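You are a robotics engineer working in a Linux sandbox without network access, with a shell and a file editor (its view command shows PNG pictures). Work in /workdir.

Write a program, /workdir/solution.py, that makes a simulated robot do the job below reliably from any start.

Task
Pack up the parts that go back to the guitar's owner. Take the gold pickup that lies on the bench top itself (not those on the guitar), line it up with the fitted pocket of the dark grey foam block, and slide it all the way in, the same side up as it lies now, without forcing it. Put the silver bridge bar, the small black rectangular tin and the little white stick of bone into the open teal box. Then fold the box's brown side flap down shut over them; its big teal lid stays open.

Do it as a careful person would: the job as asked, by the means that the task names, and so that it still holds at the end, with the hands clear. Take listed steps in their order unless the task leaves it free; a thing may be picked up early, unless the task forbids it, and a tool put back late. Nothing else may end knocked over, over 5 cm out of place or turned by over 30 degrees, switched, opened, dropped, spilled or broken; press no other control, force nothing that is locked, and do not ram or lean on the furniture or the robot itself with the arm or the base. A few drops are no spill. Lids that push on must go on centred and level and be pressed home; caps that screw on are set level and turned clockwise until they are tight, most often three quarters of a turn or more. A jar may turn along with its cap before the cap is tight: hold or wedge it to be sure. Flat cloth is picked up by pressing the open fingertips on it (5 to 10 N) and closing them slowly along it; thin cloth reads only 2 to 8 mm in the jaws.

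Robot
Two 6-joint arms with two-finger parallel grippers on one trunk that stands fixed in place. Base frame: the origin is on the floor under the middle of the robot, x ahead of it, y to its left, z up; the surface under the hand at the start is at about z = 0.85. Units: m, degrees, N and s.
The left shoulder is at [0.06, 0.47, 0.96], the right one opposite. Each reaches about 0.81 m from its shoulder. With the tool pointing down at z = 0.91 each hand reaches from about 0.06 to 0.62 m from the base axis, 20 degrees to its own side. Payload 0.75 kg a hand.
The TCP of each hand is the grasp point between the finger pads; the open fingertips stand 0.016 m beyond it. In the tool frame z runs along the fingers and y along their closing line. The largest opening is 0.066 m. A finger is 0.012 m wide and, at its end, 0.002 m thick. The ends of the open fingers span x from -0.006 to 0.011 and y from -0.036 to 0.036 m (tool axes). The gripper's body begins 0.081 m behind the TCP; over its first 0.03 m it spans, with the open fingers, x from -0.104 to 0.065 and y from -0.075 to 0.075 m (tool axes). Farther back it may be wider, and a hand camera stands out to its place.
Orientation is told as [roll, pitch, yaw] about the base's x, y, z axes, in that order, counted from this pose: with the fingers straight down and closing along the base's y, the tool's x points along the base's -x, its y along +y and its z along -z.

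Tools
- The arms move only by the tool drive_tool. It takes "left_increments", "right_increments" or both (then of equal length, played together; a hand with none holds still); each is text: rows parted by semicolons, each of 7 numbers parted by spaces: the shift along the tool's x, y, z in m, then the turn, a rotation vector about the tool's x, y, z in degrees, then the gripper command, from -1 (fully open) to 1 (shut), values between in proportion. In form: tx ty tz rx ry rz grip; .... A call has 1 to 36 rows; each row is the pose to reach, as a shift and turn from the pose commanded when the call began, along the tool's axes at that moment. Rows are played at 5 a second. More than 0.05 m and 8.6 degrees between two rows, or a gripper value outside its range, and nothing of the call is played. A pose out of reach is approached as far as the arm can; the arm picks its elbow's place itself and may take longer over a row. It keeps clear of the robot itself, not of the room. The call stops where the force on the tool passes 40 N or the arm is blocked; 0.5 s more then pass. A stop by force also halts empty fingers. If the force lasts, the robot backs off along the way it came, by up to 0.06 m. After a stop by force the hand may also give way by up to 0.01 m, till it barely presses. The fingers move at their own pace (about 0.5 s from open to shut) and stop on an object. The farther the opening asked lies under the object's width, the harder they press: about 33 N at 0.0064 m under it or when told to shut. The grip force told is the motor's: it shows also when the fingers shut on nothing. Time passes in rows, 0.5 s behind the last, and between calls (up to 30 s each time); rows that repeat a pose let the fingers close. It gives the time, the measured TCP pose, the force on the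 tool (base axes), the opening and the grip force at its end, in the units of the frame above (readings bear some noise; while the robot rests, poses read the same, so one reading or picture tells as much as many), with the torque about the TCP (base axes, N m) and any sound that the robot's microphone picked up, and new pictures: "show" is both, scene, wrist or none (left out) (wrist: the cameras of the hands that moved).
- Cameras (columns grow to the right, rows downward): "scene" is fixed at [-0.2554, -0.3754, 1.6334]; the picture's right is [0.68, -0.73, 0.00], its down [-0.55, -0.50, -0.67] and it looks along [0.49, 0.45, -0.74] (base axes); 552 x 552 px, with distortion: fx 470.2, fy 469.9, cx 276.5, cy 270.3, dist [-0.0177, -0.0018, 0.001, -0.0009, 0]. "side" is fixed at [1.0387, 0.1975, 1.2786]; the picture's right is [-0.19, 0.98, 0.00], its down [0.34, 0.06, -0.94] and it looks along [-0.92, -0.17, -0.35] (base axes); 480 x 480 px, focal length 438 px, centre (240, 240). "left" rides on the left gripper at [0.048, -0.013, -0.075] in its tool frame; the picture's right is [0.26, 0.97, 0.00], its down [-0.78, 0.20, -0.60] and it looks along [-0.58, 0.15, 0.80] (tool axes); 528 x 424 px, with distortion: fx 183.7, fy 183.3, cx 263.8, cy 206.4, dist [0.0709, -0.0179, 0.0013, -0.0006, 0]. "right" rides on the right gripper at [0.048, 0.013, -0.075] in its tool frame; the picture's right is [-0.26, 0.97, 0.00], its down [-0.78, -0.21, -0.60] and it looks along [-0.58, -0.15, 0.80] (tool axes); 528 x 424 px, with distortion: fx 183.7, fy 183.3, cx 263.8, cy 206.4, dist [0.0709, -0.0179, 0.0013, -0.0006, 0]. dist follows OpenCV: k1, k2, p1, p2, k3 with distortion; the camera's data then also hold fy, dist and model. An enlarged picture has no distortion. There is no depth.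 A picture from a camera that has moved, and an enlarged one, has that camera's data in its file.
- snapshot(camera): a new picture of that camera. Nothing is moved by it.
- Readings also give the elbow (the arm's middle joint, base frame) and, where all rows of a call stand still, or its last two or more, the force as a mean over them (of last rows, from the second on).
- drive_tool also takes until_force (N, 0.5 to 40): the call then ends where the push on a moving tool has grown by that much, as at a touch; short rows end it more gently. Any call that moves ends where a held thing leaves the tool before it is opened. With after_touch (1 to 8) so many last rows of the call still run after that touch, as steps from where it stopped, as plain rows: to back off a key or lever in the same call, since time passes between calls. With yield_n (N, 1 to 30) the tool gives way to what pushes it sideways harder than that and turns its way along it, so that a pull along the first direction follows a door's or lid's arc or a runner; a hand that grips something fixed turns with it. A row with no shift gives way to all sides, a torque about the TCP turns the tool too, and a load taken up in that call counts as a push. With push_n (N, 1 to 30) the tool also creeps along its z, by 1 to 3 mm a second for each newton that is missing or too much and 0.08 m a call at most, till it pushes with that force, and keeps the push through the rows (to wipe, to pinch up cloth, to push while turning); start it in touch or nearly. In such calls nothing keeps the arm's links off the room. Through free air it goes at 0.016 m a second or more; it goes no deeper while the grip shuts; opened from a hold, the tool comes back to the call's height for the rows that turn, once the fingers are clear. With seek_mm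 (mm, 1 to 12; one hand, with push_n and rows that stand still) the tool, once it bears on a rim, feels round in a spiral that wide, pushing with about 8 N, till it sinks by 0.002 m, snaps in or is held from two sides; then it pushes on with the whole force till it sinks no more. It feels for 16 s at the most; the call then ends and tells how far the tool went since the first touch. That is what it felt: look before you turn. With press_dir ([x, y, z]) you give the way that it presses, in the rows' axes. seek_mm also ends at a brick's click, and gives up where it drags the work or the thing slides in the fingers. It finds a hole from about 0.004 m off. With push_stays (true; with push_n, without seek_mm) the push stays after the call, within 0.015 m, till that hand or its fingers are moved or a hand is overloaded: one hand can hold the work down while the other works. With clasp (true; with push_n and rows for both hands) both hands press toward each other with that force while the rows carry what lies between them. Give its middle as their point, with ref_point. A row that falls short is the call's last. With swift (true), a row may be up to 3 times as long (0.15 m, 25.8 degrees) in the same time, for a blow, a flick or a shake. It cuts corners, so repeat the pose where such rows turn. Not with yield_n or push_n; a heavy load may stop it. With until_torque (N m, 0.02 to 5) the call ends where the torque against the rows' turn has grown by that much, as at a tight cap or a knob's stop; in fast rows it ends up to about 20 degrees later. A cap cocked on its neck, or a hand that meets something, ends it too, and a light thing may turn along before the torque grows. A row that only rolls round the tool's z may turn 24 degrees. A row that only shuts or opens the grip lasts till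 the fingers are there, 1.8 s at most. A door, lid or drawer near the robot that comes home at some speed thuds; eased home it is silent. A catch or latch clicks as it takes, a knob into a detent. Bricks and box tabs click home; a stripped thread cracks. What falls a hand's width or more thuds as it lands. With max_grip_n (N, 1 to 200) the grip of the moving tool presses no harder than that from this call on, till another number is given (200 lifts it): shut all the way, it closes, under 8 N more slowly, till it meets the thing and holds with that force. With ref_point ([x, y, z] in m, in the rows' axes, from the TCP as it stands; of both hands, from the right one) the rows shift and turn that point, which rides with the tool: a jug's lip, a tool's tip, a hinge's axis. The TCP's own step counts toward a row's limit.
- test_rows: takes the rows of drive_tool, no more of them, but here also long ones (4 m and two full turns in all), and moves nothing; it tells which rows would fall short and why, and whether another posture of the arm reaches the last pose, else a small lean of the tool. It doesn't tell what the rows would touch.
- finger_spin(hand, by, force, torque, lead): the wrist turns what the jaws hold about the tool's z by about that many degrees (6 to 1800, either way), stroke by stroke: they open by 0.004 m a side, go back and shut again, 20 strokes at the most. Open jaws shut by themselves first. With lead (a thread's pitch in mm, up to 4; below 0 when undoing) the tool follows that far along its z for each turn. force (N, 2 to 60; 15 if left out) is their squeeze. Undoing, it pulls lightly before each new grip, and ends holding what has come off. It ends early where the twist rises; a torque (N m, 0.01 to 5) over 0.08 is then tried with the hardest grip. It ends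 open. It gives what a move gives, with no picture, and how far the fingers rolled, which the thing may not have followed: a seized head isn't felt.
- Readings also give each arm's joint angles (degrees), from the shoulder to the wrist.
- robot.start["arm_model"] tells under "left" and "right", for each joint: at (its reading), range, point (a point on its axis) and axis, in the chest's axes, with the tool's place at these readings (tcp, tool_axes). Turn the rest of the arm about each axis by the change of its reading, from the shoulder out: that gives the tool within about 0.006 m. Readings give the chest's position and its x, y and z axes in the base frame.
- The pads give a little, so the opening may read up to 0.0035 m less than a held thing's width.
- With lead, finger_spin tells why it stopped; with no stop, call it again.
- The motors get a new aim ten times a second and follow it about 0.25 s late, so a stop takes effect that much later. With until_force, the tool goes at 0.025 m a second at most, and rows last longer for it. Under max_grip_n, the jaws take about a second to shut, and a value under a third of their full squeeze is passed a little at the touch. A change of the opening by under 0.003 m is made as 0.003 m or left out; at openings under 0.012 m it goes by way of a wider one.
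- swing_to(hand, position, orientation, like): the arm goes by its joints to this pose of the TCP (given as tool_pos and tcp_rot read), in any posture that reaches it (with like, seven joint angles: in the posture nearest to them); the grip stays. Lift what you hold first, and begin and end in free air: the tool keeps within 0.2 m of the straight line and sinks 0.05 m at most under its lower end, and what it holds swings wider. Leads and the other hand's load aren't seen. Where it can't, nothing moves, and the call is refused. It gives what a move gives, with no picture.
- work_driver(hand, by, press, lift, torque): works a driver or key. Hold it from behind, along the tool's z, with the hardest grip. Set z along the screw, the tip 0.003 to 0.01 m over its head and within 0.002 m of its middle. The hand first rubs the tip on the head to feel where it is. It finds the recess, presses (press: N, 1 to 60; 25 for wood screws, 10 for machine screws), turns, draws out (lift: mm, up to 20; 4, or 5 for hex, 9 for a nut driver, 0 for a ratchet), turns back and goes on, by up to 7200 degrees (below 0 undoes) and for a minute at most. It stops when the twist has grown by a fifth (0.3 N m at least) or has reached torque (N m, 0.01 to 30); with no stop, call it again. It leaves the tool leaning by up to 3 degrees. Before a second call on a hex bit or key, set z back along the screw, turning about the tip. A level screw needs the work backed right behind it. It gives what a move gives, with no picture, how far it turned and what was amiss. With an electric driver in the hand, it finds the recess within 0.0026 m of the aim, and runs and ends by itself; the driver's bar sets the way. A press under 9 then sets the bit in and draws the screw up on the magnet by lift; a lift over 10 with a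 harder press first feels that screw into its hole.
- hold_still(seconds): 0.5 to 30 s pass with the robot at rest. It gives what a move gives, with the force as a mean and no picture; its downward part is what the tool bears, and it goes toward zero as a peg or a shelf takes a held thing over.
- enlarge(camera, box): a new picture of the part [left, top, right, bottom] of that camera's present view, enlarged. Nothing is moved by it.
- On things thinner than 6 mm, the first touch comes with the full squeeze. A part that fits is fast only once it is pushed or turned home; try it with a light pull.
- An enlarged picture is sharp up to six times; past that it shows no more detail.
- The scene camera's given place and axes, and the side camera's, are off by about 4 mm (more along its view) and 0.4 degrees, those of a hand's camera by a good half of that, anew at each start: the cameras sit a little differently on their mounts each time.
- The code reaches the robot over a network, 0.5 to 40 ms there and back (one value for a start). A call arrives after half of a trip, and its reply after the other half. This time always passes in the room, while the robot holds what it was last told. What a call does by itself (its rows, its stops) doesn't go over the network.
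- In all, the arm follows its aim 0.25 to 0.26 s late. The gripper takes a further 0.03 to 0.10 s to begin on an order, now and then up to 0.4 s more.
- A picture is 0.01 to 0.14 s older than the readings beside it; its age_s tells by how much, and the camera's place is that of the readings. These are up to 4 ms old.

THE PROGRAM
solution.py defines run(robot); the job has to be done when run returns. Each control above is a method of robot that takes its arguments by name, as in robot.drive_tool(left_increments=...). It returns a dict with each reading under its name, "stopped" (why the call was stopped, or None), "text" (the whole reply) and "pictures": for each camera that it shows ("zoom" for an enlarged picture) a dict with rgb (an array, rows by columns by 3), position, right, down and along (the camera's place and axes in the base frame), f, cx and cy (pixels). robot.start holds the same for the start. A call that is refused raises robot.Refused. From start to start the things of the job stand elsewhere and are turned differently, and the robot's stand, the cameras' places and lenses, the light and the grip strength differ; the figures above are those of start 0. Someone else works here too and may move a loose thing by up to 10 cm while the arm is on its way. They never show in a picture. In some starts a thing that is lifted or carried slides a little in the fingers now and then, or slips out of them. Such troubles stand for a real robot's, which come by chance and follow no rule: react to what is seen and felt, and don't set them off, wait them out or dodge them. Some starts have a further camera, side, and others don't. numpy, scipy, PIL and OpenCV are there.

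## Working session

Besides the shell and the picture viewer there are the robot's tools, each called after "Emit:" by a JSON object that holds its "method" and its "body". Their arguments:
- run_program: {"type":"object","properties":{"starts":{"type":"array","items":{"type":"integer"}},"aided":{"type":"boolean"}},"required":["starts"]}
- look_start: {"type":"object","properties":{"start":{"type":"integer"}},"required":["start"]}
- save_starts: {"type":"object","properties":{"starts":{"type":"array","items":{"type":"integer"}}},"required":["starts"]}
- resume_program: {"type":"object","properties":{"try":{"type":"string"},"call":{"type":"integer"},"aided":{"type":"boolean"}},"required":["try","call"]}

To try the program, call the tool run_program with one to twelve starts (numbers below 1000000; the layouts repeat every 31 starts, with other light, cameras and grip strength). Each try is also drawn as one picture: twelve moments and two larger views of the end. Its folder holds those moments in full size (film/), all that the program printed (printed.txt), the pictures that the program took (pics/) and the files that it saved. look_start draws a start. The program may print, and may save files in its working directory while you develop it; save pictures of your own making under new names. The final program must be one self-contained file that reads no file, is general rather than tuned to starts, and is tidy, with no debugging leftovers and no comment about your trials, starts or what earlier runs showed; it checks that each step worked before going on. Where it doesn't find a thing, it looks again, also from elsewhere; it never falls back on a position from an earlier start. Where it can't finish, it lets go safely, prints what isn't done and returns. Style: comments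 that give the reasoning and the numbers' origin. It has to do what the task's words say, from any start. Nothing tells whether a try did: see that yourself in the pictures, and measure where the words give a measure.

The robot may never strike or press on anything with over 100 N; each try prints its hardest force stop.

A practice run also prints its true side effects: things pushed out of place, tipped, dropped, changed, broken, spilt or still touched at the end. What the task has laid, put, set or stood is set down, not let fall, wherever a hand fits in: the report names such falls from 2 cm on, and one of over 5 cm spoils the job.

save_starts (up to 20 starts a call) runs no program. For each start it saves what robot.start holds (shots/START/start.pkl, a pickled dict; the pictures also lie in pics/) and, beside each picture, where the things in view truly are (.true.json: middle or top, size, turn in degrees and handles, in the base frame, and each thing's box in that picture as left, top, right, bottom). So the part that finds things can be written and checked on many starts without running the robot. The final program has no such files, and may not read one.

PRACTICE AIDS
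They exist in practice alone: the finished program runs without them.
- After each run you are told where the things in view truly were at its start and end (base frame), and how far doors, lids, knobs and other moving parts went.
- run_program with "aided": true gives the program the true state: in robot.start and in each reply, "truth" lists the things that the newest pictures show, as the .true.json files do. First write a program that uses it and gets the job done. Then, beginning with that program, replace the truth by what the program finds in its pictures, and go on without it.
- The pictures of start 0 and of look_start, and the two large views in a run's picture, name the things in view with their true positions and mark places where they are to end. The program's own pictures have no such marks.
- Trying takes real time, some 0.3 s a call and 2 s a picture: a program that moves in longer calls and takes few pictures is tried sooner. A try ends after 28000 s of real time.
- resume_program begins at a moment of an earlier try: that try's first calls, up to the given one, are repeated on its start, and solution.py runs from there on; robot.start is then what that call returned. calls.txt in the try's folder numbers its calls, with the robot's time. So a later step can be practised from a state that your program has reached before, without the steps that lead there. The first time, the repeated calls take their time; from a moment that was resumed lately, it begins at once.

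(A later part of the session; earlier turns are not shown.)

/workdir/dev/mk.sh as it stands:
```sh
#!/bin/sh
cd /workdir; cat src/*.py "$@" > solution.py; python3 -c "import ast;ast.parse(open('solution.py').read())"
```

```bash
cd /workdir && sed -n '/prepare \[.bridge/,/== pack/p' runs/056_start3153/printed.txt | cut -c1-130 | head -70; cat src/b_arm.py
```

```text
== prepare ['bridge'] t 94.3 cpu 20
  [27] t106 r spot box 0.97 d[25.2  6.3  0.9] err [17.2  2.2  0.9] yaw -0.3
  calib [-0.1 -0.3  0.   2.9  1.2  2.1 -0.   0. ] worst 0.3
  [28] t111 r spot box 0.92 d[-0.7 -0.8 -3.1] err [-8.5  5.9 -3.1] yaw -1.2
  calib [-0.4 -0.7  0.4  3.6  1.4  1.4 -0.3 -0. ] worst 1.0
  [29] t117 r spot box 0.92 d[0.1 3.1 2.6] err [-10.7   9.2   2.6] yaw -0.2
  calib [-0.4 -0.7 -0.1  4.   2.  -0.5  0.6  0.3] worst 1.4
  [30] t120 r spot box 0.91 d[-0.5  0.6  0.4] err [-14.1   7.4   0.4] yaw 0.9
  calib [-0.4 -0.8  0.1  4.1  1.9 -0.5  0.6  0.4] worst 1.1
  [31] t123 r spot bridge NONE
  [32] t123 r spot bridge 0.56 d[20.9 23.2 -0.2] err [  88.7 -128.4   -0.2] yaw -51.3
  calib [-0.2 -0.8  0.1  4.1  1.9 -0.5  0.6  0.4] worst 0.0
  [33] t128 r spot bridge NONE
  [34] t128 r spot bridge NONE
  [35] t133 r spot bridge 0.58 d[-33.9 -18.5  -0.1] err [  53.8 -145.6   -0.1] yaw -50.9
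  calib [-0.2  3.1 -3.4  4.   3.1 -1.9 -5.3  5.4] worst 25.0
  calib [-0.3 -0.8  0.1  4.1  1.9 -0.5  0.6  0.4] worst 0.0
  [36] t137 r spot bridge NONE
  [37] t137 r spot bridge NONE
  [38] t141 r spot bridge NONE
  [39] sweep right bridge err [-18.2  -6.2   0. ] yaw -4.0
  [40] t149 r spot bridge 0.89 d[ 6.  11.   0.5] err [-12.1   4.9   0.5] yaw 1.6
  calib [  0.  -35.3  42.4   7.6  -9.3  24.4  26.7  -0.5] worst 108.8
  calib [-0.2 -0.8  0.1  4.1  1.9 -0.5  0.6  0.4] worst 0.0
  [41] t152 r spot bridge 0.78 d[1.  0.  1.2] err [-11.8   5.4   1.2] yaw 1.8
  calib [-0.2 -0.7  0.1  4.1  1.9 -0.4  0.3  0.2] worst 0.6
  [42] t154 r spot bridge 0.94 d[-0.9  0.3  0.8] err [-13.    5.7   0.8] yaw 1.8
  calib [-0.2 -0.5 -0.1  4.   1.9 -0.4  0.1  0.2] worst 1.0
== prepare ['tin'] t 153.7 cpu 31
  [43] t157 r spot tin 1.00 d[-3.5 13.4 -1.3] err [-8.9  9.7 -1.3] yaw 1.6
  calib [-0.2 -0.5 -0.1  4.   1.9 -0.4  0.1  0.2] worst 0.2
  [44] t161 r spot tin 1.00 d[-0.5  1.   1.5] err [-9.6 10.5  1.5] yaw 1.8
  calib [-0.2 -0.3 -0.3  4.   1.8 -0.4  0.   0.2] worst 1.5
  [45] t166 r spot tin 0.75 d[ 0.4 -0.9  0.8] err [-8.4  9.7  0.8] yaw 1.5
  calib [-0.2 -0.2 -0.4  4.1  1.8 -0.4  0.   0.2] worst 1.6
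== prepare ['bone'] t 166.0 cpu 32
  [46] t171 r spot bone NONE
  [47] t171 r spot bone NONE
  [48] t173 r spot bone NONE
  [49] sweep right bone err [-9.7  7.8  0. ] yaw 0.8
  [50] t180 r spot bone 0.98 d[1.1 0.8 0.3] err [-8.6  8.6  0.3] yaw 1.1
  calib [-0.2 -0.2 -0.4  4.1  1.8 -0.4  0.   0.2] worst 0.0
  [51] t184 r spot bone 0.86 d[-0.   1.1 -0.6] err [-8.8 10.  -0.6] yaw 1.5
  calib [-0.2 -0.2 -0.4  4.   1.8 -0.4 -0.   0.1] worst 0.5
   truth moved bone [-10.  65.] yaw 0 [0.85, 0.858] 0
  [52] t189 r spot bone NONE
  [53] t189 r spot bone NONE
  [54] t193 r spot bone NONE
  [55] sweep right bone err [-10.9  10.3   0. ] yaw 3.1
  [56] t200 r spot bone 0.96 d[ 1.1 -1.1 -0.2] err [-9.7  9.2 -0.2] yaw 0.9
  calib [-0.  -8.6 10.   5.3 -0.  -0.2  8.1 -0.9] worst 63.2
  calib [-0.2 -0.2 -0.4  4.1  1.8 -0.4  0.   0.2] worst 0.0
  [57] t203 r spot bone 0.94 d[0.8 0.6 0.9] err [-9.4  9.5  0.9] yaw 1.0
  calib [-0.2 -0.2 -0.4  4.   1.8 -0.4 -0.1 -0.1] worst 0.8
  [58] t205 r spot bone 0.95 d[ 0.1  0.3 -0.2] err [-9.8  9.4 -0.2] yaw 1.2
  calib [-0.2 -0.2 -0.4  4.   1.7 -0.4 -0.1 -0.1] worst 0.8
== pack ['bridge'] t 205.0 cpu 39


# ----------------------------------------------------------------------------
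# The arm
# ----------------------------------------------------------------------------

class Arm:
    """One arm in joint angles: waist, shoulder, elbow, forearm roll, wrist, spin.

    The motors read some degrees beside the true angles. That offset is found
    with the hand camera (calibrate); every pose outside this class is a true one.
    """

    # The told ranges less a margin; elbow and wrist stay clear of straight,
    # where the robot could flip into another posture.
    LOW = np.array([-150, -65, 14, -80, 14, -163]) * DEG
    HIGH = np.array([150, 76, 150, 80, 117, 163]) * DEG
    # Friction holds a joint about this far behind its command, whichever way it goes.
    BAND = np.array([0.12, 0.95, 0.4, 0.1, 0.15, 0.1]) * DEG
    # Usual size of the six joint offsets and of the shoulder's and elbow's sag.
    OFFSET_SPREAD = np.array([0.8, 1.1, 1.4, 2.5, 2.5, 3, 0.7, 0.8]) * DEG

    def __init__(self, robot, side):
        self.robot, self.side = robot, side
        model = robot.start["arm_model"][side]
        shoulder, elbow, wrist = np.array(model["point"])[[1, 3, 5]]
        self.shoulder = shoulder + robot.start["chest position"]
        self.links = [np.linalg.norm(d) for d in
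                      (elbow - shoulder, wrist - elbow, model["tcp"] - wrist)]
        self.offset = np.zeros(8)
        self.opening = WIDE_OPEN
        self.note(robot.start)
        self.command = self.motors.copy()
        # A motor rests droop + band * slack short of its command; slack is the way it went last.
        self.slack = np.zeros(6)
        self.lags = np.c_[np.zeros(6), self.BAND]  # droop and band, for each joint
        self.lag_covariance = np.array([np.diag([0.5 * DEG, band / 4]) ** 2 for band in self.BAND])
        self.studies = {}  # for each thing looked at to calibrate: where it was thought to be, and the looks

    def frames(self, q):
        """Poses of the forearm (at the elbow) and of the tool."""
        q = np.moveaxis(q, -1, 0)
        forearm = (shift(*self.shoulder) @ turn("z", q[0]) @ turn("y", q[1])
                   @ shift(z=self.links[0]) @ turn("y", q[2]))
        return forearm, (forearm @ shift(z=self.links[1]) @ turn("z", q[3])
                         @ turn("y", q[4]) @ turn("z", q[5]) @ shift(z=self.links[2]))

    def pose_at(self, q):
        return self.frames(q)[1]

    def joints_for(self, pose):
        """Closed-form inverse kinematics; too far a pose gives a straight elbow."""
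        a, b, c = self.links
        x, y, z = np.moveaxis(pose[..., :3, 3] - c * pose[..., :3, 2] - self.shoulder, -1, 0)
        waist = np.arctan2(y, x)
        elbow = np.arccos(np.clip((x * x + y * y + z * z - a * a - b * b) / (2 * a * b), -1, 1))
        lean = np.arctan2(np.hypot(x, y), z) - np.arctan2(b * np.sin(elbow), a + b * np.cos(elbow))
        m = turn("y", -lean - elbow) @ turn("z", -waist) @ pose
        return np.stack([waist, lean, elbow, np.arctan2(m[..., 1, 2], m[..., 0, 2]),
                         np.arccos(np.clip(m[..., 2, 2], -1, 1)),
                         np.arctan2(m[..., 2, 1], -m[..., 2, 0])], -1)

    def error(self, q, offset=None):
        """True angles less motor angles. Sag grows with the link's lever."""
        offset = self.offset if offset is None else offset
        fore = np.sin(q[..., 1] + q[..., 2])
        error = np.zeros_like(q) + offset[:6]
        error[..., 1] += offset[6] * (np.sin(q[..., 1]) + fore - 1.3)
        error[..., 2] += offset[7] * (fore - 0.9)
        return error

    def spare(self, q):
        """How far the joint nearest to a limit is from it; below 0 is out of reach."""
        motors = q - self.error(q)
        return np.minimum(motors - self.LOW, self.HIGH - motors).min(-1)

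    @property
    def q(self):
        return self.motors + self.error(self.motors)

    @property
    def pose(self):
        return self.pose_at(self.q)

    def note(self, reply):
        self.read = shift(*reply[self.side + "_tool_pos"])
        self.read[:3, :3] = Rotation.from_euler(
            "xyz", reply[self.side + "_tcp_rot"], degrees=True).as_matrix() @ DOWN[:3, :3]
        self.motors = self.joints_for(self.read)
        self.width = reply[self.side + "_width"]

    def play(self, commands):
        """One drive_tool call through the given motor angles."""
        back = inverse(self.pose_at(self.command))
        steps = as_step(back @ self.pose_at(np.array(commands)))
        grip = np.clip(1 - 2 * self.opening / WIDE_OPEN, -1, 1)
        rows = "; ".join(" ".join(f"{v:.5f}" for v in (*s[:3], *s[3:] / DEG, grip)) for s in steps)
        try:
            reply = self.robot.drive_tool(**{self.side + "_increments": rows})
        except self.robot.Refused as refusal:
            raise Trouble(f"a move of the {self.side} arm was refused ({refusal})")
        self.note(reply)
        self.command = commands[-1]
        if reply["stopped"]:
            self.command, self.slack = self.motors, np.zeros(6)
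            kind = Overload if "passed its limit" in reply["stopped"] else Trouble
            raise kind(f"the {self.side} arm was stopped ({reply['stopped']})")

    def set_opening(self, opening):
        self.opening = opening
        self.play([self.command] * 2)

    def subdivide(self, path, stride):
        """Even steps along a path of joint angles: stride metres or 7 degrees at most."""
        fine = np.vstack([path[0], *(np.linspace(a, b, 20)[1:] for a, b in zip(path, path[1:]))])
        poses = self.pose_at(fine)
        moved, turned = np.linalg.norm(as_step(inverse(poses[:-1]) @ poses[1:]).reshape(-1, 2, 3), axis=2).T
        length = np.r_[0, np.cumsum(np.maximum(moved / stride, turned / (7 * DEG)) + 1e-9)]
        marks = np.linspace(0, length[-1], int(length[-1]) + 2)
        return np.stack([np.interp(marks, length, joint) for joint in fine.T], 1)

    def follow(self, path, stride=0.025, free=True):
        """Go through the true joint angles of path, stride metres a row.

        What is left over after a free move is made up for from then on. A move into
        contact teaches nothing: the soft arm just presses, with 1 to 4 N for each
        millimetre that it is held back.
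        """
        aims = self.subdivide(np.vstack([self.q, path]), stride)
        ease = np.array([[0.6], [0.9], [1]])  # so that the joints do not coast past the end
        aims = np.vstack([aims[1:-1], aims[-2] + ease * (aims[-1] - aims[-2])])
        aims -= self.error(aims - self.error(aims))
        while len(aims):
            before, part = self.motors, np.array_split(aims, -(-len(aims) // 22))[0]  # under 180 degrees a call
            try:
                self.track(part, free)
                aims = aims[len(part):]
            except Overload:
                # With the elbow nearly straight, the joints' friction alone can read as 40 N.
                # Unlike an obstacle it lets the arm make headway, so only then does it go on.
                passed = np.linalg.norm([before, *part] - self.motors, axis=1).argmin()
                aims = aims[min(passed, len(aims) - 1):]
                headway = np.linalg.norm(aims[0] - before) - np.linalg.norm(aims[0] - self.motors)
                if self.motors[2] > 40 * DEG or headway < 0.3 * DEG:
                    raise

    def track(self, aims, free):
        """Bring the motors through these angles, commanding beyond each by as much as they lag."""
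        before, commands = self.motors, []
        for last, aim in zip([before, *aims], aims):
            self.slack = np.clip(self.slack + (aim - last) / (0.03 * DEG), -1, 1)
            commands.append(aim + self.lags[:, 0] + self.lags[:, 1] * self.slack)
        self.play([(self.command + commands[0]) / 2, *commands])  # a half step, as the lags may have jumped
        if free:
            self.learn(aims[-1] - self.motors, np.abs(self.motors - before)[:3].max())

    def learn(self, left_over, travelled):
        """One Kalman step for each joint. The band is steady; the droop drifts with the posture."""
        way = np.c_[np.ones(6), self.slack]
        self.lag_covariance[:, 0, 0] += (0.1 * DEG + 0.007 * travelled) ** 2
        gain = (self.lag_covariance @ way[..., None])[..., 0]
        gain /= ((gain * way).sum(1, keepdims=True) + (0.1 * DEG) ** 2)
        self.lags += gain * np.clip(left_over, -1.5 * DEG, 1.5 * DEG)[:, None]
        self.lag_covariance -= gain[..., None] * (way[:, None] @ self.lag_covariance)

    def miss(self, q):
        """From the fingertips to where they would be at q."""
        return (self.pose_at(q) @ TIP - self.pose @ TIP)[:3, 3]

    def settle(self, q, within=MM):
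        for _ in range(4):
            if np.linalg.norm(self.miss(q)) < within:
                break
            self.follow([q], 0.005)

    def touch_down(self, q):
        """Go on to q, where something may be met; returns how far above q the tool stays.

        Friction can hold the tool some millimetres short just as a touch does, so a
        miss of that size is pushed once more, by 4 mm at the most.
        """
        self.follow([q], 0.005, free=False)
        above = -self.miss(q)[2]
        if 1.2 * MM < above < 12 * MM:
            self.follow([q + (q - self.q) * min(1, 4 * MM / above)], 0.005, free=False)
        return -self.miss(q)[2]

    def calibrate(self):
        """Find the offsets with which all looks at a thing show it lying level in one place.

        A look holds the motor angles, the thing's pose in the tool frame and its
        covariance. No look can tell the waist's offset, so each thing is tied loosely to
        where it was thought to be. Returns the offsets, and of the thing that was
        studied last its pose and its looks' worst miss in standard deviations.
        """
        anchors, groups = zip(*self.studies.values())
        motors, seen, covariance = (np.array(part) for part in zip(*(look for looks in groups for look in looks)))
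        group = np.repeat(range(len(groups)), [len(looks) for looks in groups])
        whiten = inverse(np.linalg.cholesky(covariance))

        def poses(offset):
            return self.pose_at(motors + self.error(motors, offset)) @ seen

        def misses(v):
            places = v[8:].reshape(-1, 3)
            steps = whiten @ as_step(inverse(poses(v[:8])) @ flat(*places.T)[group])[..., None]
            strays = np.arctan((places[:, :2] - anchors) / (8 * MM)) / np.sqrt(len(groups))
            return np.r_[strays.ravel(), v[:8] / self.OFFSET_SPREAD, steps.ravel()]

        rough = poses(self.offset)[np.searchsorted(group, range(len(groups)))]
        fit = least_squares(misses, np.r_[self.offset, np.c_[rough[:, :2, 3], yaw_of(rough)].ravel()], x_scale=0.01)
        return fit.x[:8], flat(*fit.x[-3:]), np.abs(fit.fun[-6 * len(groups[-1]):]).max()
```

```bash
cd /workdir && dev/mk.sh && awk 'length>118' src/*.py; cp solution.py tmp/solution_final3.py; python3 -m pyflakes solution.py 2>&1 | head; wc solution.py; grep -n -E "open\(|pickle|truth|print\(" solution.py; cat src/a_head.py
```

```text
python3.13: No module named pyflakes
 1774 11927 90845 solution.py
1748:                print(f"Trouble: {trouble}.")
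1774:    print("Not done: " + "; ".join(undone) + "." if undone else "Done.")
"""Seat the gold pickup in the foam, pack bridge, tin and bone into the box, and fold its flap shut.

Each thing is found by fitting the edges of its known shape to pictures: roughly with
the fixed cameras, then closely with a hand's camera, and once more on the way to it,
since someone may have moved it. The motors misread the arms by some degrees, so each
arm is first calibrated from several looks at the things themselves. The left hand
seats the pickup, the right hand packs the box, and whichever has more room folds the
flap. Every step ends with a look at its result and is repeated if it did not work.
"""

import numpy as np
import cv2
from scipy.optimize import least_squares
from scipy.spatial.transform import Rotation

TABLE = 0.85  # height of the bench top
MM = 0.001
DEG = np.pi / 180
WIDE_OPEN = 0.066


class Trouble(Exception):
    """A step did not work out; the text says why."""


class Overload(Trouble):
    """A move was stopped because the force on the tool read too high."""


# ----------------------------------------------------------------------------
# Poses are 4 x 4 matrices. Every helper also takes whole stacks of them.
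# ----------------------------------------------------------------------------

def shift(x=0.0, y=0.0, z=0.0):
    x, y, z = np.broadcast_arrays(x, y, z)
    pose = np.tile(np.eye(4), x.shape + (1, 1))
    pose[..., 0, 3], pose[..., 1, 3], pose[..., 2, 3] = x, y, z
    return pose


def turn(axis, angle):
    i, j = {"x": (1, 2), "y": (2, 0), "z": (0, 1)}[axis]
    pose = np.tile(np.eye(4), np.shape(angle) + (1, 1))
    pose[..., i, i] = pose[..., j, j] = np.cos(angle)
    pose[..., j, i], pose[..., i, j] = np.sin(angle), -np.sin(angle)
    return pose


def flat(x, y, yaw, z=TABLE):
    """Pose of a thing that lies level."""
    return shift(x, y, z) @ turn("z", yaw)


def nudge(step):
    """Pose from three shifts and a rotation vector."""
    pose = shift(*step[:3])
    pose[:3, :3] = Rotation.from_rotvec(step[3:]).as_matrix()
    return pose


def as_step(pose):
    """The reverse of nudge."""
    return np.concatenate([pose[..., :3, 3], Rotation.from_matrix(pose[..., :3, :3]).as_rotvec()], -1)


def carry(pose, points):
    return points @ np.swapaxes(pose[..., :3, :3], -1, -2) + pose[..., None, :3, 3]


def yaw_of(pose):
    return np.arctan2(pose[..., 1, 0], pose[..., 0, 0])


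def grid(*axes):
    """Every combination of the given values, as one flat array per axis."""
    return [a.ravel() for a in np.meshgrid(*axes, indexing="ij")]


inverse = np.linalg.inv
CORNERS = np.transpose(grid(*[(-1, 1)] * 3))  # of a cube
DOWN = turn("y", np.pi)  # the tool at roll, pitch, yaw = 0
TIP = shift(3 * MM, 0, 16 * MM)  # the middle between the fingertips, in the tool frame
```

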